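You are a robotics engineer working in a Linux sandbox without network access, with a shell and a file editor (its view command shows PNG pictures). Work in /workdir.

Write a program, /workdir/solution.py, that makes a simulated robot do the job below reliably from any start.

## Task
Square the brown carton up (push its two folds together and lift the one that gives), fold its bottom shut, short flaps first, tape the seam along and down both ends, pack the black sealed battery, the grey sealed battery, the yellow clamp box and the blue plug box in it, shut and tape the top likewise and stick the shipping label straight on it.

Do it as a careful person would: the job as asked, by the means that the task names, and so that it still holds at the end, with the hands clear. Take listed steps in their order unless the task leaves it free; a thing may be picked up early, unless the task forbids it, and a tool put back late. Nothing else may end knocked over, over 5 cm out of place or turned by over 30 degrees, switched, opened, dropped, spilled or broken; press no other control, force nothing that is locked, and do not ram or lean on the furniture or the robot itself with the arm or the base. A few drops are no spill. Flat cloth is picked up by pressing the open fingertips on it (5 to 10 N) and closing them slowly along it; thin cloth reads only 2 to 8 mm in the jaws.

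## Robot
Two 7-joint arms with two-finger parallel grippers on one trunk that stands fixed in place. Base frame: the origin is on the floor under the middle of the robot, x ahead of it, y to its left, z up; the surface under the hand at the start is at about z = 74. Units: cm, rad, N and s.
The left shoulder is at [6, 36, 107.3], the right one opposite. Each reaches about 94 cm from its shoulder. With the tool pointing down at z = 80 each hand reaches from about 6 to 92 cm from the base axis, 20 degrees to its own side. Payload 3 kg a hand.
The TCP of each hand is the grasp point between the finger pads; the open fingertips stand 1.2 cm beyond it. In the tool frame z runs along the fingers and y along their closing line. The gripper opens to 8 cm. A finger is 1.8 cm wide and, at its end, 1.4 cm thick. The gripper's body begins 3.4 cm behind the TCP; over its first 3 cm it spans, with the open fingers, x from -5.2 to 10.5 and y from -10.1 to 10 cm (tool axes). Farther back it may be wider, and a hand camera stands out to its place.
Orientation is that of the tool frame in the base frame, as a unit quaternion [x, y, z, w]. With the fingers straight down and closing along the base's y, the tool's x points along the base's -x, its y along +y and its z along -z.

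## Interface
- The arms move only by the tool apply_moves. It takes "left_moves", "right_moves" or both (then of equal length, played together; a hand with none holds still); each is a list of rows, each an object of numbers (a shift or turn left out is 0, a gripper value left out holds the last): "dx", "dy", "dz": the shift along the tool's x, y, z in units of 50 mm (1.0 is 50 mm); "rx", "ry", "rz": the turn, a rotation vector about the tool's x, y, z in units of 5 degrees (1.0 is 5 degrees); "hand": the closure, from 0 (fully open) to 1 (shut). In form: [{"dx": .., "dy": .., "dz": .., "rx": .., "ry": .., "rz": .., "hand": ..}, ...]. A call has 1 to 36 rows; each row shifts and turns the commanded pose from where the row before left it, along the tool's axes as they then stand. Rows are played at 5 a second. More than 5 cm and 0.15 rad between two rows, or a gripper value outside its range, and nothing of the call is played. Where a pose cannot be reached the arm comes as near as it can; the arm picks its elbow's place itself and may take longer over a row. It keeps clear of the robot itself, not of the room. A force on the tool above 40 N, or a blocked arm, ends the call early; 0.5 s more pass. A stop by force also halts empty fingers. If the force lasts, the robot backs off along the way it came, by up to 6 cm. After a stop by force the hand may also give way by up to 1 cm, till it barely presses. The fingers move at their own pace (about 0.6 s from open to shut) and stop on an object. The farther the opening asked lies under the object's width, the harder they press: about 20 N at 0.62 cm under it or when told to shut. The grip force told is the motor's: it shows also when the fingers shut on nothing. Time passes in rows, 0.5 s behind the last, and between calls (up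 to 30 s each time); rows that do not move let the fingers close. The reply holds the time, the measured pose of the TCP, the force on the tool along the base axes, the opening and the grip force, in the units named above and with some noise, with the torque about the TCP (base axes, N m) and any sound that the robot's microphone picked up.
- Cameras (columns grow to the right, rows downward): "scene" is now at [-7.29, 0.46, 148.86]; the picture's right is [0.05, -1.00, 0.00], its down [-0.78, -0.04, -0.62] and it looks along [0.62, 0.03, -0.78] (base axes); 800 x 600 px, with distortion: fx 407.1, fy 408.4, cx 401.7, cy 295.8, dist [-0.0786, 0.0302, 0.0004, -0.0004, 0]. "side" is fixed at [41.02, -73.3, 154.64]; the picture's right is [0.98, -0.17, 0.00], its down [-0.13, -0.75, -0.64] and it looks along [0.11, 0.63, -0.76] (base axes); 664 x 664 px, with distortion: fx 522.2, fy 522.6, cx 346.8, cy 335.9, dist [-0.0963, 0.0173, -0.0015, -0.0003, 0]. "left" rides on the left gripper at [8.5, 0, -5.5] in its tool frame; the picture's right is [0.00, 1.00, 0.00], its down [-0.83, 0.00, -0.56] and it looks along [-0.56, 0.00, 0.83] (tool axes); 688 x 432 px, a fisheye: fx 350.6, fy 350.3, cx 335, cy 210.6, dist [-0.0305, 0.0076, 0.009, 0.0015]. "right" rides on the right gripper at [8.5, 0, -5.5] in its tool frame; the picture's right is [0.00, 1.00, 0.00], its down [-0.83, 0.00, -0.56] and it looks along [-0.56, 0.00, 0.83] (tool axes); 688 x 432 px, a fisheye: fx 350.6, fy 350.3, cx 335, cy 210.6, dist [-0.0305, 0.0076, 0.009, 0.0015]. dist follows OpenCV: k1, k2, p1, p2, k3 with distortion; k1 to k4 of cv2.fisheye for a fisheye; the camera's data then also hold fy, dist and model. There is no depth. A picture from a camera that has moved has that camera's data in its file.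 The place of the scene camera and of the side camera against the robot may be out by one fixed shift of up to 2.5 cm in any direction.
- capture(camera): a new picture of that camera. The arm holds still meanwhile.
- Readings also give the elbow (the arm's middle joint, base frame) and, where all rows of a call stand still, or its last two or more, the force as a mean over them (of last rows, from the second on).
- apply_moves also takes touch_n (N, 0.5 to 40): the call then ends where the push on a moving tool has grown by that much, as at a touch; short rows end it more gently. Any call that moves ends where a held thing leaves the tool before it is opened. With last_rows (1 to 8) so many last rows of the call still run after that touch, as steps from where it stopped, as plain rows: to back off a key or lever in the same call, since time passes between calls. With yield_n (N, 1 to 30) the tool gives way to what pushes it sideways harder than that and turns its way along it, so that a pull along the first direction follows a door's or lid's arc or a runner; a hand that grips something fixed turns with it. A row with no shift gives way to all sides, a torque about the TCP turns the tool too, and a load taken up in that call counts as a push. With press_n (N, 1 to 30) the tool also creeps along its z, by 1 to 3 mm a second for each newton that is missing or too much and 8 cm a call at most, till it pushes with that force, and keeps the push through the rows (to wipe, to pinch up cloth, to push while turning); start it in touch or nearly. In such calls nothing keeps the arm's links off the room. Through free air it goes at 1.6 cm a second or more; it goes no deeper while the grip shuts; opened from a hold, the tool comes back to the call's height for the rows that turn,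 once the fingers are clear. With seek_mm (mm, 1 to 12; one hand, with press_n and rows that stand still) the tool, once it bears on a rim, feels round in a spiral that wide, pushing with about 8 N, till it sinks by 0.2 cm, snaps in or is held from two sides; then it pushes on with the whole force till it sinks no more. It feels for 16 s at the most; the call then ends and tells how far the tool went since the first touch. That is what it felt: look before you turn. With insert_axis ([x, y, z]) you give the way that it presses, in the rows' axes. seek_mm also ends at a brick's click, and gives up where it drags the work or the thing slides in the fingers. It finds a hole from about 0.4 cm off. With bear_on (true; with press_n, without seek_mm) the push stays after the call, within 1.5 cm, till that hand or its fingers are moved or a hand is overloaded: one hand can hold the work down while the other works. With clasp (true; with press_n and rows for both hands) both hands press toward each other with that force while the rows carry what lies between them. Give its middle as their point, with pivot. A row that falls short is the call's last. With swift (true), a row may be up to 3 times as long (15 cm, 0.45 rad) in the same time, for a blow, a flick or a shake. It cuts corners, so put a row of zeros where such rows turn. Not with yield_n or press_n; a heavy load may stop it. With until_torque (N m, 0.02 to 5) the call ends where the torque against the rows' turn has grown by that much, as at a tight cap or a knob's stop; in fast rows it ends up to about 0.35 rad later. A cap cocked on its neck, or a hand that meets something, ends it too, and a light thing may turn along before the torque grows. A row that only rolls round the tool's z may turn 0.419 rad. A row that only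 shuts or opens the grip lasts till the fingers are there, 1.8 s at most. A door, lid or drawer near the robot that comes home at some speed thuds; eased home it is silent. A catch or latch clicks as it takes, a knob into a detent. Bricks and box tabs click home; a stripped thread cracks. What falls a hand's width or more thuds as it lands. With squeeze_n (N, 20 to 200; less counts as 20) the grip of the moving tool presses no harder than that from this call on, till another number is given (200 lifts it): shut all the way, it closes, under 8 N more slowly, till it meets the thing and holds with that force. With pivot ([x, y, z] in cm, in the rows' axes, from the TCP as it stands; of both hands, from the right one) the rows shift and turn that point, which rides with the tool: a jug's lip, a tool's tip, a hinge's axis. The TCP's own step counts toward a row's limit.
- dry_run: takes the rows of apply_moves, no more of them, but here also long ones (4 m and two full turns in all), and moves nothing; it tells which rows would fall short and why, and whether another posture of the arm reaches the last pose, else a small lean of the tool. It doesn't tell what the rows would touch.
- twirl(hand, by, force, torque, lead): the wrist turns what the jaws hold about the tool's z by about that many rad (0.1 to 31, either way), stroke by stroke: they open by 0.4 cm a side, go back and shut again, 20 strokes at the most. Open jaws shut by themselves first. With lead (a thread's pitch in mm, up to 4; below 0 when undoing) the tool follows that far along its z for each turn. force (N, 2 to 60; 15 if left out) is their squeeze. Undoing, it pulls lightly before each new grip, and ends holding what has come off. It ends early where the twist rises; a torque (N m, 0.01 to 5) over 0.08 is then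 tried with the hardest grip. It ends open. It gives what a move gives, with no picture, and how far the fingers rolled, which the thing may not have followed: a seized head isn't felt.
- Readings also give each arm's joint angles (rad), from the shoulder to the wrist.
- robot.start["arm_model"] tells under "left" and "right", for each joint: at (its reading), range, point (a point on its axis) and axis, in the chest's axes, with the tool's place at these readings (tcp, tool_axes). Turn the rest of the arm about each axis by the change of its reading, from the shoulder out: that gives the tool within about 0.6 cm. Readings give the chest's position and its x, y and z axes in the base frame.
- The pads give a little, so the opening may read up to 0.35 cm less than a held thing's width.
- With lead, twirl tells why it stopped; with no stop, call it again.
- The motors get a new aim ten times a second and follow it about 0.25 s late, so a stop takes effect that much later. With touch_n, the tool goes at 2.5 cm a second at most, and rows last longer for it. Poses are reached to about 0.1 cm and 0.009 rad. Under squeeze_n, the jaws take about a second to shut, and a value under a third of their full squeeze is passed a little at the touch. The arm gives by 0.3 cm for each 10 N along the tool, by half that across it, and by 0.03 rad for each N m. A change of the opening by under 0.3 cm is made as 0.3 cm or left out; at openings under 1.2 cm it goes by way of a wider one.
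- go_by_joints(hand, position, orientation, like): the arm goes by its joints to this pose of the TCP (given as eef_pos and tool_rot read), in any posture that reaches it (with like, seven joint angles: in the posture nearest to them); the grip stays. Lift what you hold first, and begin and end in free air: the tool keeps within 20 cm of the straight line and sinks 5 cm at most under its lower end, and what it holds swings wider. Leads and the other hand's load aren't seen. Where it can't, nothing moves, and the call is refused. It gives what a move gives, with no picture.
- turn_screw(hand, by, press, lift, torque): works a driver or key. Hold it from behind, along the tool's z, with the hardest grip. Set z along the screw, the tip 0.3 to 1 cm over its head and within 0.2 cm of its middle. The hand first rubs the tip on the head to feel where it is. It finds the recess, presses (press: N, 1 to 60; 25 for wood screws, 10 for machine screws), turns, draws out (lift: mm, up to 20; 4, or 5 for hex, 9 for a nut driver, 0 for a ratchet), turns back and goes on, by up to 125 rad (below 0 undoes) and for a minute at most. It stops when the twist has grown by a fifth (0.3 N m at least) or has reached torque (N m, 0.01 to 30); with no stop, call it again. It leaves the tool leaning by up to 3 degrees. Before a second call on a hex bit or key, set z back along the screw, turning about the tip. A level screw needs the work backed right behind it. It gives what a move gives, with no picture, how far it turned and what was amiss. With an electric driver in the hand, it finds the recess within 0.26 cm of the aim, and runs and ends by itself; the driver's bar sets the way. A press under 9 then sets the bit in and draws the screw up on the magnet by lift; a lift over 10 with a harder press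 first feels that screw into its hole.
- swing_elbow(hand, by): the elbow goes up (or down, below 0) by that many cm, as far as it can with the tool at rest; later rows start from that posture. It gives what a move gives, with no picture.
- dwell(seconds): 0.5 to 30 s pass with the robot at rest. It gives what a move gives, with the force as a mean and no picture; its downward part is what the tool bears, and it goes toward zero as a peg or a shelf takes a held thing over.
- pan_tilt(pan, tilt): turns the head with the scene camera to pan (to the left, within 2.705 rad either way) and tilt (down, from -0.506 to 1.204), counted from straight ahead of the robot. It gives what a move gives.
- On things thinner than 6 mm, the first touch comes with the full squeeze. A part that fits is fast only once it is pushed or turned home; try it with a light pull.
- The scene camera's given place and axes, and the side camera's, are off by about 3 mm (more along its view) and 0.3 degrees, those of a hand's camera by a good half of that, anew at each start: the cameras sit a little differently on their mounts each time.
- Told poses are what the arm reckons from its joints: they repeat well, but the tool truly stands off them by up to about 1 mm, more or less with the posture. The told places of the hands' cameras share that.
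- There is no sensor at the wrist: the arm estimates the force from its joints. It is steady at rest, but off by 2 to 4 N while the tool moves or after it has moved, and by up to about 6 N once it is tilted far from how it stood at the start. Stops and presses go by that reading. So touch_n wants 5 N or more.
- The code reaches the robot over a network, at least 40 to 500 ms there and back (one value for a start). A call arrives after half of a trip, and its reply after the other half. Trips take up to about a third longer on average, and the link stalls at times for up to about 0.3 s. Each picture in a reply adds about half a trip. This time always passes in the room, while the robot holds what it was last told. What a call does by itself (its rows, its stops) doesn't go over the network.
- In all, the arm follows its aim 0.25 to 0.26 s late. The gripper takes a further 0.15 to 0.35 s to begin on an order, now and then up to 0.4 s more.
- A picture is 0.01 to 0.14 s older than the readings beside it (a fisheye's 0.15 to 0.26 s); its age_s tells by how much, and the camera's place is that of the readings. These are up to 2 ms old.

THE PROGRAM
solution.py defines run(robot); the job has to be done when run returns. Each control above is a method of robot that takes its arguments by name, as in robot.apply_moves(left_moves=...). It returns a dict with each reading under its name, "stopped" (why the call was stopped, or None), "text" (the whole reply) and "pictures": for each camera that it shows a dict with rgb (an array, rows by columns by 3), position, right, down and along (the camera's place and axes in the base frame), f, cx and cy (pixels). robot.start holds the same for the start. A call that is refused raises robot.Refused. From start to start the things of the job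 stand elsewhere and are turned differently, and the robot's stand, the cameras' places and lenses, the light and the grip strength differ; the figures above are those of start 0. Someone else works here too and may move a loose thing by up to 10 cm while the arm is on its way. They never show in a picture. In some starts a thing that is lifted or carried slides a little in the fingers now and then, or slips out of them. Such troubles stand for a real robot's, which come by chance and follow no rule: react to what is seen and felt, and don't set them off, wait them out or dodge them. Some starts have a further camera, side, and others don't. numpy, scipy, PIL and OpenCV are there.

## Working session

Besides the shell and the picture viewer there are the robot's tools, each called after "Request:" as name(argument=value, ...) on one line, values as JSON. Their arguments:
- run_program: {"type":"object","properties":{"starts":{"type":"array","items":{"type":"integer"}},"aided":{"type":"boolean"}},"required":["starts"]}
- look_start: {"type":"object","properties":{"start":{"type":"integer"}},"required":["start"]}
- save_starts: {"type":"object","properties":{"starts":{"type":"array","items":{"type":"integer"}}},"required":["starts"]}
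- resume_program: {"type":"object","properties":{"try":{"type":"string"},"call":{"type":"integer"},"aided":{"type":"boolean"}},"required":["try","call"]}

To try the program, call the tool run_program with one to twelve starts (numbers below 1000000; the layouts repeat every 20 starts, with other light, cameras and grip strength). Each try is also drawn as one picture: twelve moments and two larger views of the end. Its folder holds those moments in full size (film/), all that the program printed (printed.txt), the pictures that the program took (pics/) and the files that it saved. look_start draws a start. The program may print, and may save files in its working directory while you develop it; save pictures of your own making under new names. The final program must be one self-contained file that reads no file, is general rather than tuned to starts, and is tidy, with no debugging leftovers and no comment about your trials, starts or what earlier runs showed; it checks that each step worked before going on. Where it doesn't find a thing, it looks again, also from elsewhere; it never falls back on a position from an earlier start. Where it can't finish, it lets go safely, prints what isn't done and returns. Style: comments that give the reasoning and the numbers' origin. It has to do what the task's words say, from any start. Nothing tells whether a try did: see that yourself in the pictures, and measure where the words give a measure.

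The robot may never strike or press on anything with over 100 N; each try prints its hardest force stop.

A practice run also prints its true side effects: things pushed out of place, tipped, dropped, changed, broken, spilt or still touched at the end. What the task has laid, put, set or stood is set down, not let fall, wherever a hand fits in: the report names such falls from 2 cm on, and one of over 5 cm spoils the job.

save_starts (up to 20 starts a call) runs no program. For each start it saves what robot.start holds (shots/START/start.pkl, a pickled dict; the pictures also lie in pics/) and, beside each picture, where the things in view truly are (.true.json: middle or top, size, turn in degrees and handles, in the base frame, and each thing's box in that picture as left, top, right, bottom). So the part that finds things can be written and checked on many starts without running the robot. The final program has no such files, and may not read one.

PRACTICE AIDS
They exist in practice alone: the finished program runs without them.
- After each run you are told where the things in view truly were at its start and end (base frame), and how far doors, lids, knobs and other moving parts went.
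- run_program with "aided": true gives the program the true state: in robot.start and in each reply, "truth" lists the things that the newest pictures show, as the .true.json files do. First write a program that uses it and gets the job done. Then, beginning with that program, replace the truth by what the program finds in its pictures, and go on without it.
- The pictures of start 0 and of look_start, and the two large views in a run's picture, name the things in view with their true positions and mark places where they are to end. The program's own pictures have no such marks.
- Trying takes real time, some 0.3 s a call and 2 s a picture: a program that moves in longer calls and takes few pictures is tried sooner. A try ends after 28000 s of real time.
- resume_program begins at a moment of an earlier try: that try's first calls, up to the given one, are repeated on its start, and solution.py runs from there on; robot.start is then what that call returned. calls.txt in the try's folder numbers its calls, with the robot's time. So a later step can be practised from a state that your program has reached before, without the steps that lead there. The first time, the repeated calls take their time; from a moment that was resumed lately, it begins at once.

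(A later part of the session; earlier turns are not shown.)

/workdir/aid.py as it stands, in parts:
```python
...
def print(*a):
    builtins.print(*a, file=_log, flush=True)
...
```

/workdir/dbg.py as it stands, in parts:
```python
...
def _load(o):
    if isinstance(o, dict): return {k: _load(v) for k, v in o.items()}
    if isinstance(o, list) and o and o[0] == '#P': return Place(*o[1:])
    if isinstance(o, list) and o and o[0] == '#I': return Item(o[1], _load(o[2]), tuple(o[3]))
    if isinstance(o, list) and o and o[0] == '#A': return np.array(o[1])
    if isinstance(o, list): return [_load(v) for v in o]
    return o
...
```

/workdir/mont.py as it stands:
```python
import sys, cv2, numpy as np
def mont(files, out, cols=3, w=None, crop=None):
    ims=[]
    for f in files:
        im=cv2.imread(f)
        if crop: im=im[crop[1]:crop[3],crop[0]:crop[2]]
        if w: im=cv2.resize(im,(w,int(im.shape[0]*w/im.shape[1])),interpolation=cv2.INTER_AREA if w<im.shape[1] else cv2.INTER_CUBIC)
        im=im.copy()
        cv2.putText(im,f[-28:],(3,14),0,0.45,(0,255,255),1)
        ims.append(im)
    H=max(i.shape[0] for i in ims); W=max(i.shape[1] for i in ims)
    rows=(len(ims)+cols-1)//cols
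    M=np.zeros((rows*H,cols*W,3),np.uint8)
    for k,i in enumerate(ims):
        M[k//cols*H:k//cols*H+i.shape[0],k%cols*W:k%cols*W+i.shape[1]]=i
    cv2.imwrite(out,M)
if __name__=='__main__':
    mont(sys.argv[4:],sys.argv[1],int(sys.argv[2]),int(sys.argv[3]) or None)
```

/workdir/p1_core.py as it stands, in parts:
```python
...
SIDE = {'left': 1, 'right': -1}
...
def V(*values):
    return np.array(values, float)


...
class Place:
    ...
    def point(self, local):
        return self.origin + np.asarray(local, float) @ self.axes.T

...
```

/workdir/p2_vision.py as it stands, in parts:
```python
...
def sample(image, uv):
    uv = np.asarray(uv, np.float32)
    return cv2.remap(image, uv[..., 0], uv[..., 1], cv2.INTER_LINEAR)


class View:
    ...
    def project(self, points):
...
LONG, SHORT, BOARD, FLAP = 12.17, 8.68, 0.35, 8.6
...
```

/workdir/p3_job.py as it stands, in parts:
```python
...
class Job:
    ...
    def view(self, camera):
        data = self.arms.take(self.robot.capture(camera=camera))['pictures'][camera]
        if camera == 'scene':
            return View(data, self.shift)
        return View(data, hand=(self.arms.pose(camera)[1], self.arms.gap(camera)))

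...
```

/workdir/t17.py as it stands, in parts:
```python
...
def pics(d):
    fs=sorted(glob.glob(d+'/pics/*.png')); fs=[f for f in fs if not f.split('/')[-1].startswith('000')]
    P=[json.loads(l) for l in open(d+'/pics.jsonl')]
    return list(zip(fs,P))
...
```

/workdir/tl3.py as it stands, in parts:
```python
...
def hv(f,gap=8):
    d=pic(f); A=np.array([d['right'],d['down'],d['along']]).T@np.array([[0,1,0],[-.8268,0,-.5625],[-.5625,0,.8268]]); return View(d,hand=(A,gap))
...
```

```bash
cd /workdir && cat > t41.py <<'E'
exec(open('tl3.py').read().split("for pre in")[0])
for pre in sys.argv[1:]:
  for d in sorted(glob.glob('runs/'+pre+'*')):
    if not os.path.exists(d+'/pics.jsonl'): continue
    P=[json.loads(l) for l in open(d+'/pics.jsonl')]; F=sorted(glob.glob(d+'/pics/*.png'),key=lambda f:int(os.path.basename(f).split('_')[0]))[-len(P):]
    for f,p in zip(F,P):
        if not p['at'].startswith('taped'): continue
        st=_load(p['state']); box=st['box']; top=st['crease']+1.5*BOARD; end=SIDE[p['cam'][0]]; view=hv(f)
        line = V(*[(end * x, 0, top) for x in range(12)], *[(end * (LONG + BOARD / 2), 0, top - z) for z in (1.5, 2.5, 3.5, 4.5)])
        on, beside = (sample(view.red, view.project(box.point([line + y * Y for y in ys]))).mean(0) for ys in ((-1.2, -0.6, 0.6, 1.2), (-4.4, -3.8, 3.8, 4.4)))
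        print(d[5:].ljust(12),os.path.basename(f).ljust(14),' '.join('%3d'%(100*x) for x in on-beside))
E
python3 t41.py 140_start231 140_start224; python3 mont.py v/a.png 3 600 runs/140_start231/pics/{259_left,351_left,440_left,260_right,352_right,441_right}.png; sed -n 1056,1202p p3_job.py
```

```text
140_start231 259_left.png    17  18  18  18  19  19  20  20  21  20  21  21  16  15  15  15
140_start231 260_right.png   22  23  23  22  21  21  22  22  21  22  21  21   0   0   0   0
140_start231 275_left.png    17  18  18  18  19  19  20  20  20  21  20  21  16  16  15  15
140_start231 276_right.png   23  22  22  23  23  21  22  21  21  21  22  21   0   0   0   0
140_start231 351_left.png    17  18  18  19  18  19  20  20  20  21  20  20  16  15  16  14
140_start231 352_right.png   21  22  22  22  22  22  22  21  21  21  21  21   1   0  -1   0
140_start231 440_left.png    17  18  18  19  18  20  20  20  21  21  20  21  16  16  15  15
140_start231 441_right.png   22  22  22  22  23  22  21  21  21  23  21  22  20   0   0   0
140_start231 456_left.png    17  19  19  19  19  20  20  21  21  21  20  21  17  16  15  15
140_start231 457_right.png   22  23  23  22  22  23  22  22  20  21  21  21  19   0   0   0
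140_start231 557_left.png    18  18  18  19  19  19  20  20  21  21  20  20  16  15  15  14
140_start231 558_right.png   21  22  23  23  21  22  22  22  22  22  21  21  20   0   0  -1
140_start224 256_left.png    17  18  18  20  20  21  22  21  21  21  22  20  14  13  12  12
140_start224 257_right.png   22  23  21  23  22  22  22  22  21  21  21  21  20  19  19  18
140_start224 499_left.png    17  19  18  19  20  20  20  21  21  20  21  23   0   0   0   2
140_start224 500_right.png   24  24  23  23  23  23  23  22  22  22  22  22  17  16  17  15
140_start224 514_left.png    17  17  18  19  19  19  19  20  20  22  21  21   0  -1   0   2
140_start224 515_right.png   23  24  23  24  23  23  23  22  23  22  21  22  17  18  17  15
140_start224 594_left.png    17  18  18  19  19  20  19  21  20  20  21  21  15  14  15   4
140_start224 595_right.png   23  24  23  23  23  23  23  22  21  21  21  21  18  17  16  16
140_start224 610_left.png    17  18  18  19  19  19  20  20  21  21  21  22  15  13  15   4
140_start224 611_right.png   24  23  23  23  22  23  23  23  22  22  22  21  17  17  16  17
140_start224 691_left.png    18  17  18  19  19  20  20  22  20  20  20  21  15  14  13   6
140_start224 692_right.png   23  23  24  23  23  23  23  23  22  21  21  22  17  16  16  15
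    def start_tape(self, top):
        """Rolls the tape up the far wall and over the edge; returns where that edge is."""
        arms, low, clear = self.arms, top - 7, LONG + BOARD / 2 + ROLLER_RADIUS + 1.6
        arms.go(right=self.lifting_gun(), step=1.6, turn=6)
        # The first two of these poses keep the gun's roll 2 cm over the label's feeder.
        arms.go(right=[self.roller(14, 15, 40, -31, 55), self.roller(17, max(low + 5, 13.5), 20, -21, 50),
                       self.roller(17, low + 1, 8, -12, 40), self.roller(17, low, 8, -3, 25),
                       self.roller(clear, low, *ON_FAR_WALL)], step=3)
        if self.gun_in_hand()[1]:
            raise Trouble('the tape gun has slid in the fingers')
        touching = self.touch(V(clear, 0, low), -X, ON_FAR_WALL, 0.25)
        edge = self.roller_at()[0] - ROLLER_RADIUS
        # The tape takes hold under about 3 N, at 0.1 cm of give a newton. It is then heard to unroll, every 2 cm.
        arms.listen()
        for give, most in ((0.3, 0.9), (0.5, 1.8), (0.7, 2.7)):
            far = self.feel(touching, -X, ON_FAR_WALL, give, most)[0][0]
            arms.go(right=self.roller(far - 0.1, low + 3.4, *ON_FAR_WALL), step=0.6)
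            if 'rip' in arms.listen():
                break
            arms.go(right=[self.roller(touching[0] + off, high, *ON_FAR_WALL)
                           for off, high in ((0.6, low + 3.4), (0.6, low), (0, low))], step=0.8)
        else:
            raise Trouble('the tape does not take hold')
        arms.go(right=[self.roller(far - 0.2, top - 0.5, *ON_FAR_WALL), self.roller(edge + 0.6, top + 0.9, *ON_FAR_WALL),
                       self.roller(edge + 0.2, top + 1.6, *ON_TOP), self.roller(edge - 0.6, top + 1.8, *ON_TOP)], step=0.6)
        return edge

    def hold_shut(self):
        """The open left fingers press both long flaps down.

        That may shove the carton by a centimetre, which is about as far as the roller may run
        off the seam, so the carton is looked at afterwards.
        """
        arms, top = self.arms, self.crease + 1.5 * BOARD

        def on_both_flaps(high):
            return self.box(V(-7.5, 0, top + high), frame(slant(heading(-52), 33), -heading(-52)), TIP_FORE)

        arms.travel(top + 12, OPEN, left=on_both_flaps(7))
        arms.go(left=on_both_flaps(0.3), step=0.8)
        arms.bear('left', 16)
        self.free = ('right',)
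        self.see_box(SHUT)
        self.park()

    def run_tape(self):
        """Up the far wall, along the seam toward the robot, and down the near wall."""
        arms, top = self.arms, self.crease + 1.5 * BOARD

        def beside_seam(high):
            return self.box(V(-2, 6.3, top + high), frame(slant(-Y, 38), Y), TIP_FORE)

        straight, self.askew = self.gun_in_hand()[0], 0.0
        far = self.start_tape(top)
        high = self.touch(V(far - 0.6, 0, top + 1.8), -Z, ON_TOP, 0.2)[2]
        arms.go(right=self.roller(3.5, high, *ON_TOP), step=0.7)
        # A third of the seam is taped and holds; the left hand makes way.
        arms.settle('left')
        arms.go(left=[shifted(arms.aim['left'], 3 * Z), shifted(arms.aim['left'], 5 * Z + 6 * Y), beside_seam(4)], step=2)
        arms.settle('left')
        arms.go(left=beside_seam(0.3), step=1)
        arms.bear('left', 14, along=-Z)                     # along the fingers it would push the carton aside
        # The more the gun leans, the more the wrist gives; so the roller is aimed deeper toward the near edge.
        near = far - 2 * LONG - BOARD
        arms.go(right=[self.roller(-5, high - 0.05, 22), self.roller(near, high - 0.25, 55), self.roller(near - 1.0, high - 0.3, 60),
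                       self.roller(near - 1.8, high - 1.0, *ON_NEAR_WALL), self.roller(near - 2.0, top - 1.2, *ON_NEAR_WALL)],
                step=0.7, turn=3)
        self.end_tape(near - 1.9, top, straight)
        arms.settle('left')
        arms.go(left=[shifted(arms.aim['left'], by) for by in (5 * Z, 8 * Z + 12 * Y)], step=3)
        self.free = HANDS

    def end_tape(self, start, top, straight):
        """Rolls the tape down the near wall and cuts it. A weak grip lets the gun turn by up to 8 degrees
        each time the roller is pressed on, so its handle is looked at before and after."""
        arms = self.arms
        self.askew = self.gun_in_hand()[0] - straight
        arms.listen()
        # The tape sticks on only if the roller meets the wall within about 2 cm of where it left the top.
        for depth in (0.8, 0.3, 1.3):
            arms.go(right=[self.roller(start, high, *ON_NEAR_WALL) for high in (self.roller_at()[2], top - depth)], step=0.7)
            (x, _, _), firm = self.feel(V(start, 0, top - depth), X, ON_NEAR_WALL, 0.4, 1.5)
            if 'rip' in arms.listen():
                break
        reckoned = self.roller_at()
        level = 2 * top - depth - reckoned[2]               # the aim that puts the sagging roller level with the top
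        self.askew = self.gun_in_hand()[0] - straight
        # A weak grip creeps under the load, so the hand then follows it up on the way down.
        x += self.roller_at()[0] - reckoned[0] + (0 if firm else 0.4)
        arms.go(right=self.roller(x, level - 6.3, *ON_NEAR_WALL), step=0.7, turn=3)
        arms.listen()
        # The blade meets the wall at a lean of 43 degrees. Tilting on about the blade draws the tape over its teeth.
        for off, lean in ((0, 43), (0.3, 40), (0.9, 37), (1.6, 34), (2.4, 33)):
            arms.go(right=self.roller(x - off, level - 6.3, lean), step=0.7, turn=3)
            if 'snap' in arms.listen():
                break
        # Tape that is not quite through parts as the gun goes sideways, while the left hand still holds the carton.
        arms.go(right=[self.roller(x - 3.6, top - 6, 38), self.roller(x - 4.6, top - 5, 35, -5, 4, 14)], step=1)
        # So near the shoulder, the hand would tip through the line of its forearm if it weren't yawed first.
        arms.go(right=[self.roller(-17, top - 4, 35, -14, 16, 28), self.roller(-8, 12, 42, -23, 50, 22)], step=3)

    def taped(self):
        """Looks at the seam and at 4.5 cm of each end wall below it.

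        The tape is glossy, so its own colour varies; but it is always redder than the card beside it, by 0.12 or more.
        """
        top, redder = self.crease + 1.5 * BOARD, []
        self.see_box(SHUT)
        self.arms.travel(top + 12, may_stop=True,
                         **{hand: self.box(V(16 * end, 3 * end, top + 10), frame(-Z, end * X)) for hand, end in SIDE.items()})
        for hand, end in SIDE.items():
            view = self.view(hand)
            line = V(*[(end * x, 0, top) for x in range(12)], *[(end * (LONG + BOARD / 2), 0, top - z) for z in (1.5, 2.5, 3.5, 4.5)])
            on, beside = (sample(view.red, view.project(self.box.point([line + y * Y for y in ys]))).mean(0)
                          for ys in ((-1.2, -0.6, 0.6, 1.2), (-4.4, -3.8, 3.8, 4.4)))
            redder += list(on - beside)
        return min(redder) > 0.06

    def tape(self):
        """If the gun slips out on its way back, it is fetched, and the seam is taped again only if that is needed."""
        self.home, laid = None, False

        def once():
            self.park()
            if not laid:
                if self.home:                               # it may take either hand to fetch the gun
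                    self.see_gun()
                    self.park()
                self.hold_shut()
                self.take_gun()
                self.run_tape()
                self.return_gun()
            self.see_gun(3.5)
            self.park()
            if not laid and not self.taped():
                raise Trouble('the tape does not lie along the whole seam and down both ends')

        def look_again():
            nonlocal laid
            self.see_box(self.flaps, (50, 50, 89, 89), SHUT)
            laid = min(self.flaps[:2]) > 70 and self.taped()
            self.find_gun()

        self.attempt(once, look_again, 5)

    # -------------------------------------------------------------------------- packing
```

View /workdir/v/a.png

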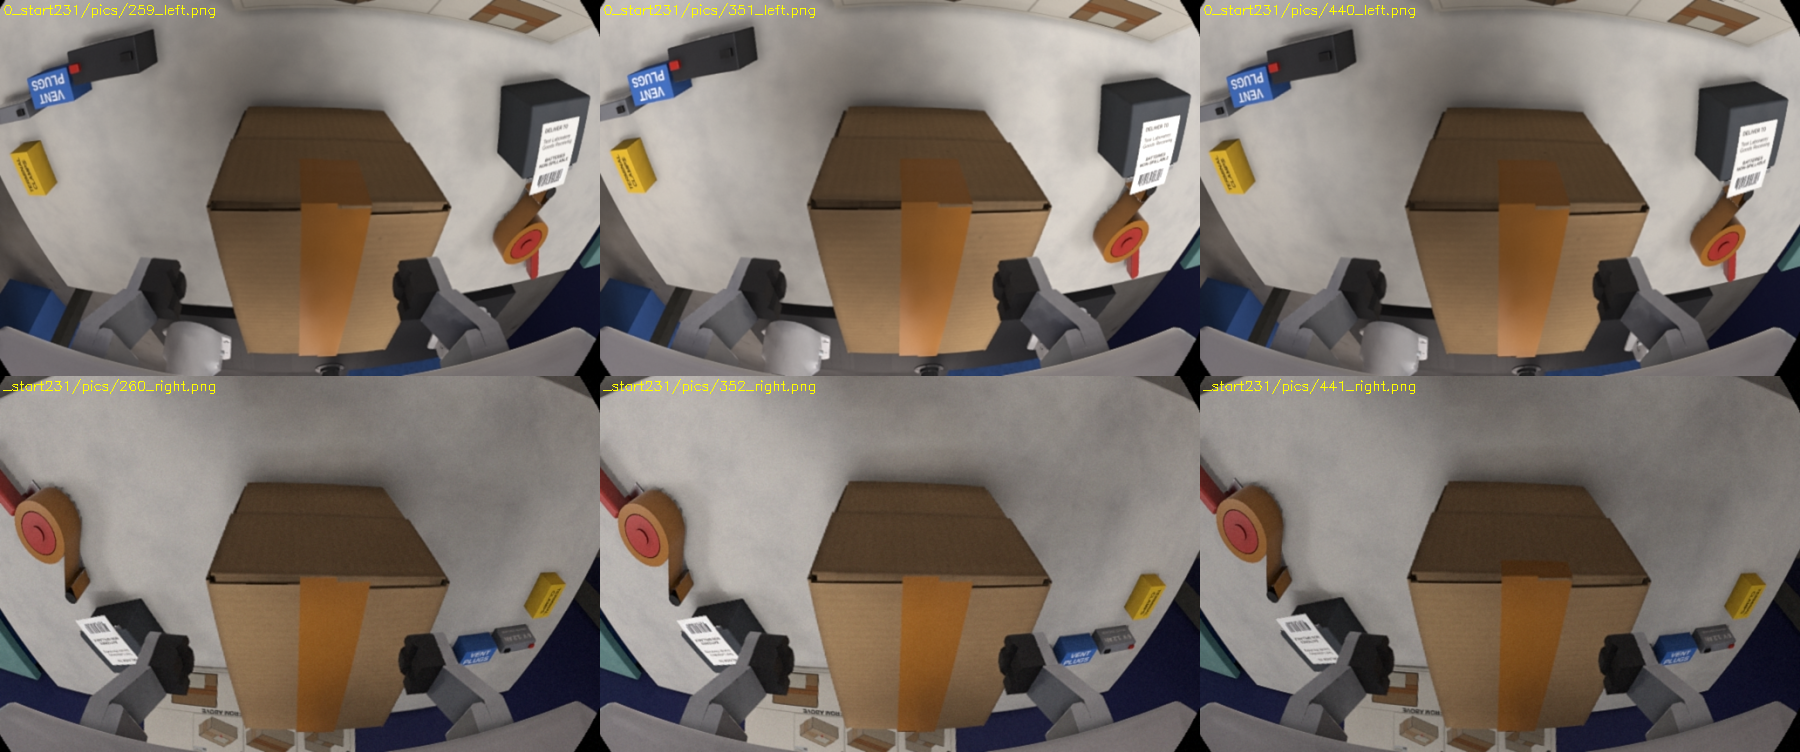

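```bash
cd /workdir && cat ts.py; sed -n 1004,1055p p3_job.py; grep -n "end_tape" runs/140_start231/log.txt | head -5
```

```text
import re,sys,glob
for f in sorted(sum([glob.glob('runs/%s*/log.txt'%a) for a in sys.argv[1:]],[])):
    cur=None
    def out():
        if cur: print(f[5:-8],cur)
    for l in open(f):
        if '> take_gun' in l: out(); cur=''; n=0
        if cur is None: continue
        m=re.search(r'> feel \(array\(\[(.*?)\]\), (\S+), array\(\[(.*?)\]',l)
        if m:
            a,b=[[float(v) for v in m[k].split(',')] for k in (1,3)]
            cur+=' | %s%.1f/%.2f%s'%('T' if a[0]<12.6 and a[2]>b[2]-9 and abs(a[2]-b[2])>.15 and abs(a[0]-b[0])<.2 else '',a[0],max(b[0]-a[0],b[2]-a[2],key=abs),'' if 'True' in m[2] else '-')
        m=re.search(r'R\[.*?g2\.\d/(\d+)N',l)
        if m and not cur: cur=m[1]+'N'
        if re.search(r' (run_tape|end_tape|feel):',l):
            if 'snap' in l: cur+=' SNAP'+re.search(r':(\d+)',l)[1]
            elif 'rip' in l and not cur.endswith(' r'): cur+=' r'
        if '> taped' in l: cur+=' '+l.split()[-1]
    out()
    def gun_in_hand(self):
        """By how much the gun is turned in the jaws, and how far it has slid out of them.

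        The handle's top passes right under the hand's camera. It reaches 12.3 cm out of the fingers
        when it is held as it should be, and its end comes into the picture at 8.3.
        """
        view, (position, axes) = self.view('right'), self.arms.pose('right')
        xs, ys = np.arange(0, 8.3, 0.1), np.arange(-3.5, 3.5, 0.05)
        red = sample(view.colour('red')[0], view.project(position + [[axes @ GUN_SLANT.T @ (x, y, -1.45) for y in ys] for x in xs]))
        handle = xs[red.sum(1) > 15]
        if not len(handle):
            raise Trouble('the tape gun is not seen in the fingers')
        outer = red[xs > 5.7].sum(0) + 1e-6
        return bearing((7, outer @ ys / outer.sum())), 12.3 - handle[-1] if handle[-1] < 8 else 0.0

    def roller(self, x, high, lean, y=0, tip=0, yaw=0):
        """The pose with the roller there; `lean` turns the handle from upright toward the robot, `tip` to the left.

        The gun is carried low and tipped: should it slip, it then falls flat on the side that it lay on.
        """
        turned = rot(Z, self.askew)
        axes = rot(Z, yaw) @ rot(X, -tip) @ frame(Y, V(-sin(lean), 0, cos(lean)))
        return self.box(V(x, y, high), axes @ turned.T @ GUN_SLANT, GUN_SLANT.T @ turned @ ROLLER)

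    def roller_at(self):
        position, axes = self.arms.pose('right')
        return self.box.local(position + axes @ GUN_SLANT.T @ rot(Z, self.askew) @ ROLLER)

    def feel(self, start, toward, attitude, give, most):
        """Steps the roller toward the carton until it lags its aim by `give`, or has gone `most`.

        The wrist's give is a finer gauge than the force that the arm estimates. A weak grip is
        prised open before the wrist gives that much; it then presses as hard as it can.
        Returns the last aim, and whether the give was reached.
        """
        def lag():
            return (aim - self.roller_at()) @ toward

        aim, gone = start, 0.0
        free = lag()
        while gone < most and lag() - free < give:
            gone = min(most, gone + max(0.2, give + 0.1 - (lag() - free)))
            aim = start + gone * toward
            self.arms.go(right=self.roller(aim[0], aim[2], *attitude), step=0.4)
        return aim, lag() - free >= give

    def touch(self, start, toward, attitude, give):
        aim, met = self.feel(start, toward, attitude, give, 3.5)
        if not met:
            raise Trouble('the roller did not meet the carton')
        return aim

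252: 390.4 end_tape:1136 R[23.4,6.5,102.0] F[-2,0,-4] g2.2/19N  J[-1.4,0.4,2.4,2.8,2.6,0.9,-1.1]  
259: 396.1 end_tape:1136 R[23.3,6.5,102.5] F[-3,2,-5] g2.3/20N  J[-1.4,0.4,2.4,2.8,2.6,0.9,-1.1]  
265: 401.3 end_tape:1136 R[23.3,6.4,101.5] F[-2,-0,-3] g2.3/19N  J[-1.4,0.4,2.4,2.8,2.6,0.9,-1.1]  
272: 406.4 end_tape:1145 R[24.6,6.5,96.7] F[-4,1,-3] g2.4/19N  J[-1.3,0.1,2.3,2.8,2.6,1.1,-1.1]  
273: 408.9 end_tape:1149 R[29.4,7.3,101.3] F[-3,2,-3] g2.4/19N  J[-1.4,0.3,2.3,2.7,2.4,0.9,-0.6]  
```

```bash
cd /workdir && python3 ts.py 140 ; python3 ts.py 138; python3 ts.py 130
```

```text
140_start224 22N | 13.3/0.33 | 12.4/0.51- r | T11.8/0.29 r | -12.7/-0.29- r SNAP1155 True
140_start224 21N | 13.5/0.30 r | 12.6/0.51- SNAP1047 | T11.9/0.28 r | T-12.6/-0.21- SNAP1145 SNAP1155 False False
140_start224 21N | 13.5/0.28 r | 12.6/0.53- r | T11.8/0.28 r | -12.7/-0.34- SNAP1145 SNAP1155 False False
140_start224 21N | 13.5/0.21 r | 12.6/0.39- r | T11.8/0.18 r | -12.7/-0.41- SNAP1145 SNAP1155 True
140_start225 34N | 13.5/0.26 | 13.1/0.59 r | T11.9/0.33 r | -12.6/-0.45- r SNAP1155 True
140_start225 35N | 13.6/0.35 r | 13.2/0.68 r | T12.1/0.27 r | -12.9/-0.31 SNAP1145 SNAP1149 True
140_start226 25N | 13.2/0.35 | 12.3/0.51- r | 11.7/0.09 r | -12.8/-0.44- r SNAP1155 True
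140_start226 25N | 13.3/0.38 r | 12.4/0.64- r | T11.8/0.42 r | -13.7/-0.36 SNAP1145 r SNAP1155 True
140_start227 36N | 13.2/0.30 | 12.8/0.64 r | 11.6/0.08 r | -13.2/-0.49 r SNAP1149 True
140_start227 35N | 13.4/0.24 r | 13.0/0.54 r | T11.7/0.24 r | -13.0/-0.65 SNAP1145 SNAP1149 True
140_start228 34N | 12.4/0.33 | 11.8/0.63 | 10.9/0.80 | 10.0/0.98
140_start228 34N | 13.3/0.34 | 12.9/0.65 r | T11.7/0.25 r | -13.2/-0.50 r SNAP1149 True
140_start228 33N r | 13.2/0.45 | 12.4/0.76 r | T11.8/0.24 r | -13.5/-0.49 SNAP1145 SNAP1149 True
140_start229 30N | 13.1/0.31 | 12.5/0.61 r | T11.5/0.33 r | -13.0/-0.49 r SNAP1149 True
140_start229 29N | 13.3/0.30 r | 12.9/0.63 r | T11.7/0.21 r | -13.3/-0.36 SNAP1145 r SNAP1149 True
140_start230 44N | 13.3/0.34 | 12.9/0.66 r | T11.7/0.24 r | -13.3/-0.50 r SNAP1149 True
140_start230 45N | 13.4/0.31 r | 13.0/0.62 r | T11.8/0.19 r | -13.3/-0.45 SNAP1145 r SNAP1149 True
140_start231 20N | 13.3/0.24 | 12.4/0.46- r | T11.6/0.30 r | -12.9/-0.36- | -12.9/-0.27- | -12.9/-0.26- SNAP1155 False False
140_start231 20N | 13.4/0.14 | 12.5/0.30- | 11.6/0.32- | 10.7/0.34- False
140_start231 19N | 13.3/0.18 | 12.9/0.49 | 11.6/0.54- r | T11.6/0.28 r | -12.9/-0.31- r | -12.9/-0.30- SNAP1155 False False
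140_start231 19N | 13.3/0.25 | 12.7/0.55 | 11.5/0.67- | 10.6/0.58- | T11.7/0.34 SNAP1120 r | -12.8/-0.37- | T-12.8/-0.30- | -12.8/-0.31- SNAP1155 False
140_start252 32N | 13.4/0.39 | 12.6/0.75 r | T11.9/0.23 r | -13.1/-0.42 r SNAP1149 True
140_start252 32N | 13.6/0.28 r | 13.2/0.60 r | T12.0/0.25 r | -13.3/-0.52 SNAP1145 r SNAP1149 True
140_start254 31N | 13.2/0.30 | 12.8/0.62 r | T11.6/0.26 r | -12.9/-0.44 r SNAP1155 True
140_start254 31N | 13.4/0.19 r | 12.8/0.54 r | T11.7/0.34 r | -13.2/-0.66 SNAP1145 SNAP1149 True
140_start256 32N
140_start256 31N | 13.6/0.34 | 13.0/0.78 r | 12.1/0.40 r | -12.4/-0.36 r SNAP1149 True
140_start256 31N | 13.5/0.44 r | 12.7/0.78 r | T12.0/0.15 r | -12.7/-0.42 SNAP1145 SNAP1149 True
140_start259 41N | 13.5/0.27 | 13.1/0.61 r | T11.9/0.18 r | -12.9/-0.46 r SNAP1149 True
140_start259 41N | 13.4/0.40 r | 13.0/0.74 r | T11.9/0.30 r | -13.3/-0.49 SNAP1145 SNAP1149 True
138_start220 30N | 13.8/0.40 | 13.4/0.71 r | T12.3/0.32 r | -12.2/-0.37- r SNAP1155 True
138_start220 30N | 13.7/0.51 r | 13.1/0.83 r | 12.3/0.32 r | -12.8/-0.55 SNAP1145 SNAP1149 True
138_start221 37N | 13.1/0.36 | 12.5/0.71 r | T11.5/0.32 r | -13.4/-0.45 r SNAP1149 True
138_start221 37N | 13.1/0.42 r | 12.7/0.75 r | T11.6/0.18 r | -13.5/-0.40 SNAP1145 r SNAP1149 True
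138_start222 36N | 13.5/0.23 | 13.1/0.57 r | T11.8/0.44 r | -13.0/-0.37 r SNAP1155 True
138_start222 37N | 13.8/0.13 r | 13.4/0.48 r | T12.1/0.35 r | -12.8/-0.54 SNAP1145 SNAP1149 True
138_start223 21N | 13.4/0.33 | 12.5/0.56- r | T11.8/0.34 r | -12.7/-0.32- r SNAP1155 True
138_start223 22N | 13.4/0.29 r | 12.8/0.63 r | T11.8/0.21 r | -12.7/-0.46 SNAP1145 r SNAP1155 True
138_start232 41N | 13.5/0.31 | 13.1/0.62 r | T11.9/0.27 r | -12.7/-0.55 r SNAP1149 True
138_start232 41N | 13.6/0.40 r | 13.0/0.83 r | T12.1/0.33 r | -12.7/-0.62 SNAP1145 r SNAP1149 True
138_start233 37N | 13.0/0.27 | 12.6/0.59 r | T11.4/0.44 r | -13.6/-0.50 r SNAP1155 True
138_start233 36N | 13.1/0.29 r | 12.7/0.62 r | T11.5/0.31 r | -13.7/-0.41 SNAP1145 r SNAP1149 True
138_start234 39N | 13.6/0.29 | 13.2/0.60 | T12.0/0.26 r | -12.5/-0.43- r SNAP1155 True
138_start234 39N | 13.7/0.25 r | 13.3/0.60 r | T12.0/0.31 r | -12.5/-0.49 SNAP1145 SNAP1149 True
138_start235 38N | 13.0/0.38 | 12.6/0.70 r | T11.5/0.22 r | -13.6/-0.43 r SNAP1149 True
138_start235 38N | 13.2/0.21 r | 12.8/0.53 r | T11.6/0.21 r | -13.7/-0.60 SNAP1145 SNAP1149 True
138_start236 32N | 13.4/0.29 | 13.0/0.60 r | T11.8/0.41 r | -13.1/-0.38 r SNAP1155 True
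138_start236 32N | 13.6/0.29 r | 13.0/0.77 r | T12.0/0.30 r | -13.2/-0.39 SNAP1145 SNAP1149 True
138_start237 31N | 13.4/0.22 | 13.0/0.56 r | T11.7/0.15 r | -12.8/-0.55 r SNAP1149 True
138_start237 31N | 13.4/0.38 r | 12.5/0.69 r | T11.9/0.22 r | -12.9/-0.45 SNAP1145 SNAP1149 True
138_start238 29N | 13.2/0.30 | 12.3/0.50- r | 11.6/0.07 r | -12.9/-0.34- r SNAP1155 True
138_start238 28N | 13.3/0.28 | 12.9/0.59 | 12.2/0.81 | 10.6/0.94 | 11.6/-0.15 r | -13.2/-0.45 SNAP1145 SNAP1149 True
138_start239 38N | 13.0/0.41 | 12.6/0.75 r | T11.5/0.29 r | -13.7/-0.43 r SNAP1149 True
130_start180 35N | 13.7/0.26 | 13.1/0.72 r | T12.0/0.19 r | -12.9/-0.54 r SNAP1077 True
130_start180 35N | 13.6/0.26 r | 13.2/0.59 r | T12.0/0.31 r | -13.2/-0.47 SNAP1073 r SNAP1077 True
130_start182 29N | 13.6/0.35 | 13.2/0.65 r | T12.1/0.31 r | -13.0/-0.32 r SNAP1077 True
130_start182 29N
130_start182 28N | 13.7/0.22 r | 12.8/0.51- r | T12.0/0.32 r | -12.5/-0.56- SNAP1073 SNAP1077 True
130_start185 32N | 13.4/0.38 | 13.0/0.71 r | T11.9/0.22 r | -13.0/-0.27 r SNAP1083 True
130_start185 32N | 13.6/0.37 r | 13.0/0.84 r | T12.1/0.28 r | -12.7/-0.40 SNAP1073 SNAP1077 True
130_start188 41N | 13.5/0.36 | 12.9/0.72 r | T12.0/0.28 r | -12.9/-0.52 r SNAP1077 True
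130_start188 42N | 13.4/0.46 r | 13.0/0.79 r | T12.0/0.29 r | -13.0/-0.59 SNAP1073 r SNAP1077
130_start188 41N | 13.6/0.32 r | 13.2/0.63 r | T12.0/0.19 r | -13.0/-0.58 SNAP1073 r SNAP1077 True
130_start189 33N | 13.5/0.26 | 12.9/0.71 r | 11.9/0.21 r | -13.1/-0.59 r SNAP1077 True
130_start189 34N | 13.4/0.34 r | 13.0/0.65 r | T11.9/0.17 r | -13.4/-0.42 SNAP1073 r SNAP1077 True
130_start190 45N | 13.3/0.23 | 12.9/0.58 r | T11.7/0.22 r SNAP1049 | -13.2/-0.41 | -13.0/-0.50 | -12.9/-0.56 False False
130_start190 45N | 13.6/0.22 | 13.2/0.56 | T11.9/0.21 r | -12.6/-0.61 r SNAP1077 True
130_start190 44N
130_start190 45N | 13.4/0.25 r | 13.0/0.58 | T11.7/0.23 r | -13.2/-0.41 SNAP1073 r SNAP1077 True
130_start191 25N
130_start191 25N | 13.4/0.35 | 12.5/0.69 r | T11.8/0.27 r | -12.6/-0.37- r SNAP1083
130_start191 24N | 13.3/0.44 | 12.4/0.63- r | T11.8/0.33 r | -12.7/-0.38- r SNAP1083 True
130_start191 24N
130_start191 25N | 13.3/0.47 r | 12.4/0.65- r | T11.8/0.29 r | -12.7/-0.39- SNAP1073 SNAP1083 True
130_start193 33N | 13.7/0.21 | 13.3/0.58 r | T12.0/0.27 r | -12.7/-0.56 r SNAP1083 True
130_start193 33N | 13.4/0.43 r | 13.0/0.76 r | T12.0/0.33 r | -13.0/-0.37 SNAP1073 SNAP1077 True
130_start194 21N | 13.4/0.22 | 12.5/0.44- | 11.6/0.36- | 10.7/0.35- | T11.8/0.40 r | -12.7/-0.35- r SNAP1083 True
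130_start194 20N | 13.6/0.21 | 12.7/0.36- r | T11.9/0.36 r | -12.6/-0.29- SNAP1073 SNAP1077 True
130_start195 24N | 13.6/0.20 | 13.2/0.50 r | T11.9/0.18 r | -12.6/-0.34- r SNAP1083 True
130_start195 24N | 13.6/0.24 r | 12.8/0.57 r | T11.9/0.22 r | -13.2/-0.47 SNAP1073 r SNAP1077 True
130_start196 22N | 13.7/0.18 | 12.8/0.40- r | T12.0/0.31 r | -12.5/-0.39- r SNAP1083 True
130_start196 22N | 13.5/0.45 r | 12.9/0.75 r | T12.1/0.26 r | -12.6/-0.29 SNAP1073 SNAP1077 True
130_start198 37N | 13.6/0.22 | 13.2/0.55 r | T11.9/0.31 r | -12.6/-0.55 r SNAP1077 True
130_start198 38N | 13.5/0.41 r | 13.1/0.74 r | T12.0/0.16 r | -12.7/-0.38 SNAP1073 SNAP1077 True
```

```bash
cd /workdir && sed -n 215,285p runs/140_start231/log.txt | cut -c1-210
```

```text
 339.7 take_gun:971 R[36.5,-39.8,76.9] F[1,1,0] g5.5   
 340.9 take_gun:972 L[44.4,7.5,94.3] F[-2,2,18] g8.0 R[36.4,-39.8,77.0] F[0,2,0] g2.7   
 342.8 take_gun:973 R[38.7,-38.2,77.0] F[-1,1,2] g2.7   
 344.0 take_gun:974 L[44.4,7.5,94.3] F[-2,2,18] g8.0 R[38.7,-38.2,77.0] F[-0,1,1] g2.2/19N   
       > take_gun ((39.5, -35.5, 34.6 deg), None)
 344.0 gun_in_han:1010 PIC ['right']
       > gun_in_hand [1.8 0. ]
 347.1 start_tape:1059 R[38.1,-38.6,88.5] F[0,-0,-2] g2.2/20N   
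 353.3 start_tape:1061 R[69.6,8.1,102.9] F[-3,2,-3] g2.2/20N   
 353.3 gun_in_han:1010 PIC ['right']
       > gun_in_hand [1.9 0. ]
 354.2 feel:1047 R[69.2,8.1,102.9] F[-1,1,-1] g2.2/20N   
 355.0 feel:1047 R[68.9,8.1,103.0] F[-2,1,-2] g2.2/20N   
 355.7 feel:1047 R[68.5,8.1,103.0] F[-1,2,-4] g2.2/20N   
 356.5 feel:1047 R[68.1,8.1,103.0] F[-1,3,-3] g2.2/19N   
 357.2 feel:1047 R[67.8,8.1,103.0] F[2,3,-4] g2.2/20N   
 358.0 feel:1047 R[67.7,8.0,103.0] F[2,2,-4] g2.2/19N   
       > feel (array([13.28,  0.  , 11.82]), np.True_, array([13.52,  0.07, 11.78]))
 358.8 feel:1047 R[67.3,8.0,103.0] F[4,2,-4] g2.2/20N   
 359.5 feel:1047 R[67.2,8.0,103.1] F[3,2,-2] g2.2/19N   
 360.3 feel:1047 R[66.9,8.0,103.0] F[1,3,-3] g2.2/20N   
 361.0 feel:1047 R[66.8,7.9,103.0] F[1,3,-3] g2.2/20N   
       > feel (array([12.38,  0.  , 11.82]), np.False_, array([ 1.284e+01, -1.000e-02,  1.176e+01]))
 362.8 start_tape:1072 R[66.7,7.9,106.4] F[3,1,-3] g2.3/20N  rip 
 366.4 start_tape:1079 R[64.1,8.1,111.9] F[1,2,-3] g2.2/20N  rip 
 367.1 feel:1047 R[64.1,8.1,111.6] F[0,1,-3] g2.2/19N   
 367.9 feel:1047 R[64.2,8.1,111.5] F[-0,1,-1] g2.2/20N  rip 
 368.6 feel:1047 R[64.1,8.1,111.5] F[0,1,5] g2.2/20N   
       > feel (array([11.62,  0.  , 19.86]), np.True_, array([11.49,  0.05, 20.16]))
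 371.6 run_tape:1111 R[56.1,7.9,111.5] F[1,2,7] g2.2/20N  J[-1.6,-0.4,2.0,2.1,1.9,1.3,0.8] rip, rip 
 374.4 run_tape:1114 L[49.8,14.2,97.8] F[-3,0,0] g8.0  J[0.5,-0.1,-0.2,2.5,1.0,0.8,-2.0]  
 375.8 run_tape:1116 L[49.8,14.1,94.6] F[-1,2,1] g8.0  J[0.5,-0.0,-0.1,2.5,1.1,0.7,-2.1]  
 377.3 run_tape:1117 L[49.8,14.1,94.4] F[-4,1,14] g8.0   
 385.1 run_tape:1120 R[32.3,7.4,107.5] F[-1,3,-0] g2.3/20N  J[-1.4,0.4,2.3,2.6,2.3,0.7,-0.5] rip, rip, rip, rip 
 389.2 run_tape:1120 R[23.2,6.4,101.6] F[-2,2,-6] g2.2/20N  J[-1.4,0.4,2.4,2.8,2.6,0.9,-1.1] rip 
 389.2 gun_in_han:1010 PIC ['right']
       > gun_in_hand [2.1 0. ]
 390.4 end_tape:1136 R[23.4,6.5,102.0] F[-2,0,-4] g2.2/19N  J[-1.4,0.4,2.4,2.8,2.6,0.9,-1.1]  
 391.3 feel:1047 R[23.8,6.5,102.0] F[-1,2,-4] g2.2/19N   
 392.3 feel:1047 R[24.2,6.5,101.9] F[-6,2,-4] g2.2/20N   
 393.1 feel:1047 R[24.4,6.5,102.0] F[-7,2,-2] g2.3/19N   
 393.8 feel:1047 R[24.6,6.5,102.0] F[-7,2,-3] g2.3/20N   
 394.6 feel:1047 R[24.6,6.4,101.9] F[-6,1,-3] g2.3/20N   
       > feel (array([-12.87,   0.  ,  18.02]), np.False_, array([-13.23,  -0.  ,  17.75]))
 396.1 end_tape:1136 R[23.3,6.5,102.5] F[-3,2,-5] g2.3/20N  J[-1.4,0.4,2.4,2.8,2.6,0.9,-1.1]  
 397.1 feel:1047 R[23.9,6.5,102.4] F[-2,2,-4] g2.3/20N   
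 398.1 feel:1047 R[24.3,6.4,102.4] F[-3,3,-5] g2.3/19N   
 399.0 feel:1047 R[24.8,6.5,102.4] F[-6,2,-4] g2.3/19N   
 399.8 feel:1047 R[24.8,6.5,102.4] F[-6,1,-4] g2.3/20N   
       > feel (array([-12.87,   0.  ,  18.52]), np.False_, array([-13.14,   0.  ,  18.25]))
 401.3 end_tape:1136 R[23.3,6.4,101.5] F[-2,-0,-3] g2.3/19N  J[-1.4,0.4,2.4,2.8,2.6,0.9,-1.1]  
 402.3 feel:1047 R[23.9,6.5,101.5] F[-3,1,-5] g2.3/20N   
 403.3 feel:1047 R[24.4,6.5,101.5] F[-2,2,-2] g2.3/20N   
 404.2 feel:1047 R[24.7,6.5,101.4] F[-4,1,-5] g2.3/19N   
       > feel (array([-12.87,   0.  ,  17.52]), np.False_, array([-13.13,   0.02,  17.28]))
 404.2 gun_in_han:1010 PIC ['right']
       > gun_in_hand [4.9 0. ]
 406.4 end_tape:1145 R[24.6,6.5,96.7] F[-4,1,-3] g2.4/19N  J[-1.3,0.1,2.3,2.8,2.6,1.1,-1.1]  
 408.9 end_tape:1149 R[29.4,7.3,101.3] F[-3,2,-3] g2.4/19N  J[-1.4,0.3,2.3,2.7,2.4,0.9,-0.6]  
 409.9 end_tape:1149 R[29.9,7.4,101.8] F[-3,2,-3] g2.4/19N  J[-1.4,0.3,2.3,2.7,2.4,0.8,-0.5]  
 410.8 end_tape:1149 R[30.2,7.3,102.2] F[-1,2,-4] g2.4/20N  J[-1.4,0.3,2.3,2.7,2.4,0.8,-0.5]  
 411.6 end_tape:1149 R[30.3,7.3,102.6] F[-2,2,-4] g2.4/19N  J[-1.4,0.3,2.3,2.7,2.4,0.8,-0.4]  
 412.5 end_tape:1149 R[29.8,7.3,102.6] F[-1,2,-5] g2.4/20N  J[-1.3,0.3,2.3,2.7,2.4,0.8,-0.4]  
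 414.8 end_tape:1153 R[27.1,1.6,103.4] F[-2,1,-3] g2.4/20N  J[-1.5,0.6,2.3,2.8,1.9,0.6,-0.2]  
 417.0 end_tape:1155 R[31.5,-8.5,95.4] F[1,2,-4] g2.2/19N  J[-1.9,0.5,2.6,2.9,0.7,0.4,0.5] snap 
 418.9 run_tape:1125 L[49.8,26.1,101.8] F[-2,2,0] g8.0  J[0.3,-0.2,-0.3,2.5,0.8,1.0,-2.0]  
 420.1 return_gun:995 R[37.9,-13.4,92.6] F[-1,1,-3] g2.2/19N  J[-2.0,0.3,2.5,2.9,0.5,0.4,0.3]  
 420.1 gun_in_han:1010 PIC ['right']
       > gun_in_hand [2.5 0. ]
 423.4 return_gun:997 R[38.1,-38.7,88.3] F[1,1,-3] g2.2/20N  J[-2.1,0.3,1.9,2.7,-0.1,0.9,-1.1]  
 426.3 return_gun:998 R[38.1,-38.7,77.5] F[-0,0,-2] g2.2/20N  J[-0.6,0.3,0.4,3.0,0.0,-0.2,-0.8]  
```

```bash
cd /workdir && sed -n 960,1003p p3_job.py; grep -n "ON_FAR_WALL\|ON_NEAR_WALL\|ON_TOP\|^ROLLER\|GUN_SLANT" p1_core.py p2_vision.py p3_job.py | head -12; sed -n 56,78p p3_job.py
```

```text
    def on_handle(self, off, turn=np.eye(3)):
        return self.gun(GUN_GRIP + off, turn @ DOWN @ GUN_SLANT)

    def take_gun(self):
        arms = self.arms
        for _ in range(3):
            self.see_gun()
            # On the handle alone a weak grip is prised open by 4 N at the roller. So the fingers
            # slide along it until one of them bears on the roll, which they push 0.8 cm ahead.
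            short = self.on_handle(-2 * X)
            arms.travel(12, 5.5, right=shifted(short, 4 * Z))
            if not arms.go(right=short, step=0.5, touch_n=12):
                arms.jaws(2.7, 'right')
                arms.go(right=self.on_handle(0.8 * X), step=0.4)
                arms.jaws(0, 'right', squeeze_n=85)
                if abs(arms.gap('right') - 2.2) < 0.5:
                    self.put_back['right'] = self.return_gun
                    return
                arms.jaws(4, 'right')
            arms.go(right=[short, shifted(short, 10 * Z)], step=2)
        raise Trouble('the tape gun could not be picked up')

    def lifting_gun(self, slid=0.0):
        """The gun's head may lie under the label's free end, so it is swung aside before it is lifted.

        Tipping it early bends the wrist the way it has to go; close to the robot it might else bend the other way.
        """
        return [self.on_handle(V(-slid, 0, high), rot(Z, swing) @ rot(Y, 2) @ rot(X, tip))
                for high, swing, tip in ((0.7, 0, 0), (0.9, 22, 6), (11.5, 22, 25))]

    def return_gun(self):
        arms, (_, y, high) = self.arms, self.roller_at()
        self.gun = self.home
        over = shifted(arms.aim['right'], max(0, self.crease + 5 - high) * Z)
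        way = [over, shifted(over, -(y + 24) * Y)] if y > -12 else []
        arms.go(right=way + [self.roller(0, 12, 50, -28, 60, 20)], step=3.5)
        slid = self.gun_in_hand()[1]
        arms.go(right=self.lifting_gun(slid)[-1], step=3.5)
        arms.go(right=self.lifting_gun(slid)[::-1], step=1.6, turn=6)
        arms.go(right=self.on_handle(-slid * X), step=0.3, touch_n=10)
        arms.jaws(3.6, 'right')
        self.put_back.pop('right', None)
        arms.go(right=[self.on_handle(V(-slid - 1.2, 0, high)) for high in (0, 12)], step=2.5)

p3_job.py:70:GUN_SLANT = rot(Y, -10)             # of the tool, so that it is the finger's end that bears on the roll
p3_job.py:71:ROLLER = V(-17.05, -3.15, 0)        # the gun's roller in the axes of a tool without that slant
p3_job.py:72:ROLLER_RADIUS = 1.3
p3_job.py:75:ON_FAR_WALL, ON_TOP, ON_NEAR_WALL = (2, 0, 0, -4), (8, 0, 0, 0), (65, 0, 0, 3)
p3_job.py:961:        return self.gun(GUN_GRIP + off, turn @ DOWN @ GUN_SLANT)
p3_job.py:1012:        red = sample(view.colour('red')[0], view.project(position + [[axes @ GUN_SLANT.T @ (x, y, -1.45) for y in ys] for x in xs]))
p3_job.py:1026:        return self.box(V(x, y, high), axes @ turned.T @ GUN_SLANT, GUN_SLANT.T @ turned @ ROLLER)
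p3_job.py:1030:        return self.box.local(position + axes @ GUN_SLANT.T @ rot(Z, self.askew) @ ROLLER)
p3_job.py:1063:                       self.roller(clear, low, *ON_FAR_WALL)], step=3)
p3_job.py:1066:        touching = self.touch(V(clear, 0, low), -X, ON_FAR_WALL, 0.25)
p3_job.py:1071:            far = self.feel(touching, -X, ON_FAR_WALL, give, most)[0][0]
p3_job.py:1072:            arms.go(right=self.roller(far - 0.1, low + 3.4, *ON_FAR_WALL), step=0.6)

GRIP_DEPTH = 0.5                    # a shallow grip keeps the hand's body high in the narrow carton
FLOOR = 2 * BOARD                   # two layers of flaps
# The goods stand side by side across the carton. The hand is nearly as wide as the carton is long,
# so each is set down near the middle and shoved toward an end by the shut fingers, which then
# open as far as there is room. Name, end, the hand's lean, and that opening (None: no shove).
PACKING = (('yellow clamp box', 1, 8, OPEN), ('blue plug box', -1, 18, OPEN),
           ('black sealed battery', -1, 18, 0), ('grey sealed battery', 1, 0, None))
PACK_Y = -2.65                      # the hand's camera and its other side both clear the long walls

# The gun's handle, its head, and its roll as three boxes.
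GUN_PARTS = (((-15.4, -3.1, 0), (-1.6, -0.6, 4.5)), ((8, -6.3, 0), (15.4, 0, 5.8)),
             *(((HUB[0] - a, HUB[1] - b, 0), (HUB[0] + a, HUB[1] + b, 5.8)) for a, b in ((5, 2.1), (3.8, 3.8), (2.1, 5))))
GUN_GRIP = V(-2.85, -1.83, 2.95)    # on the handle, with one finger against the roll
GUN_SLANT = rot(Y, -10)             # of the tool, so that it is the finger's end that bears on the roll
ROLLER = V(-17.05, -3.15, 0)        # the gun's roller in the axes of a tool without that slant
ROLLER_RADIUS = 1.3
# The gun's lean, offset, tip and yaw (see Job.roller). Its frame stands out nearly as far as its roller,
# so on the walls it is turned a little away from them.
ON_FAR_WALL, ON_TOP, ON_NEAR_WALL = (2, 0, 0, -4), (8, 0, 0, 0), (65, 0, 0, 3)
LABEL_AT = V(0, -4.2, 0)            # on one long flap, half a centimetre from the edge
```

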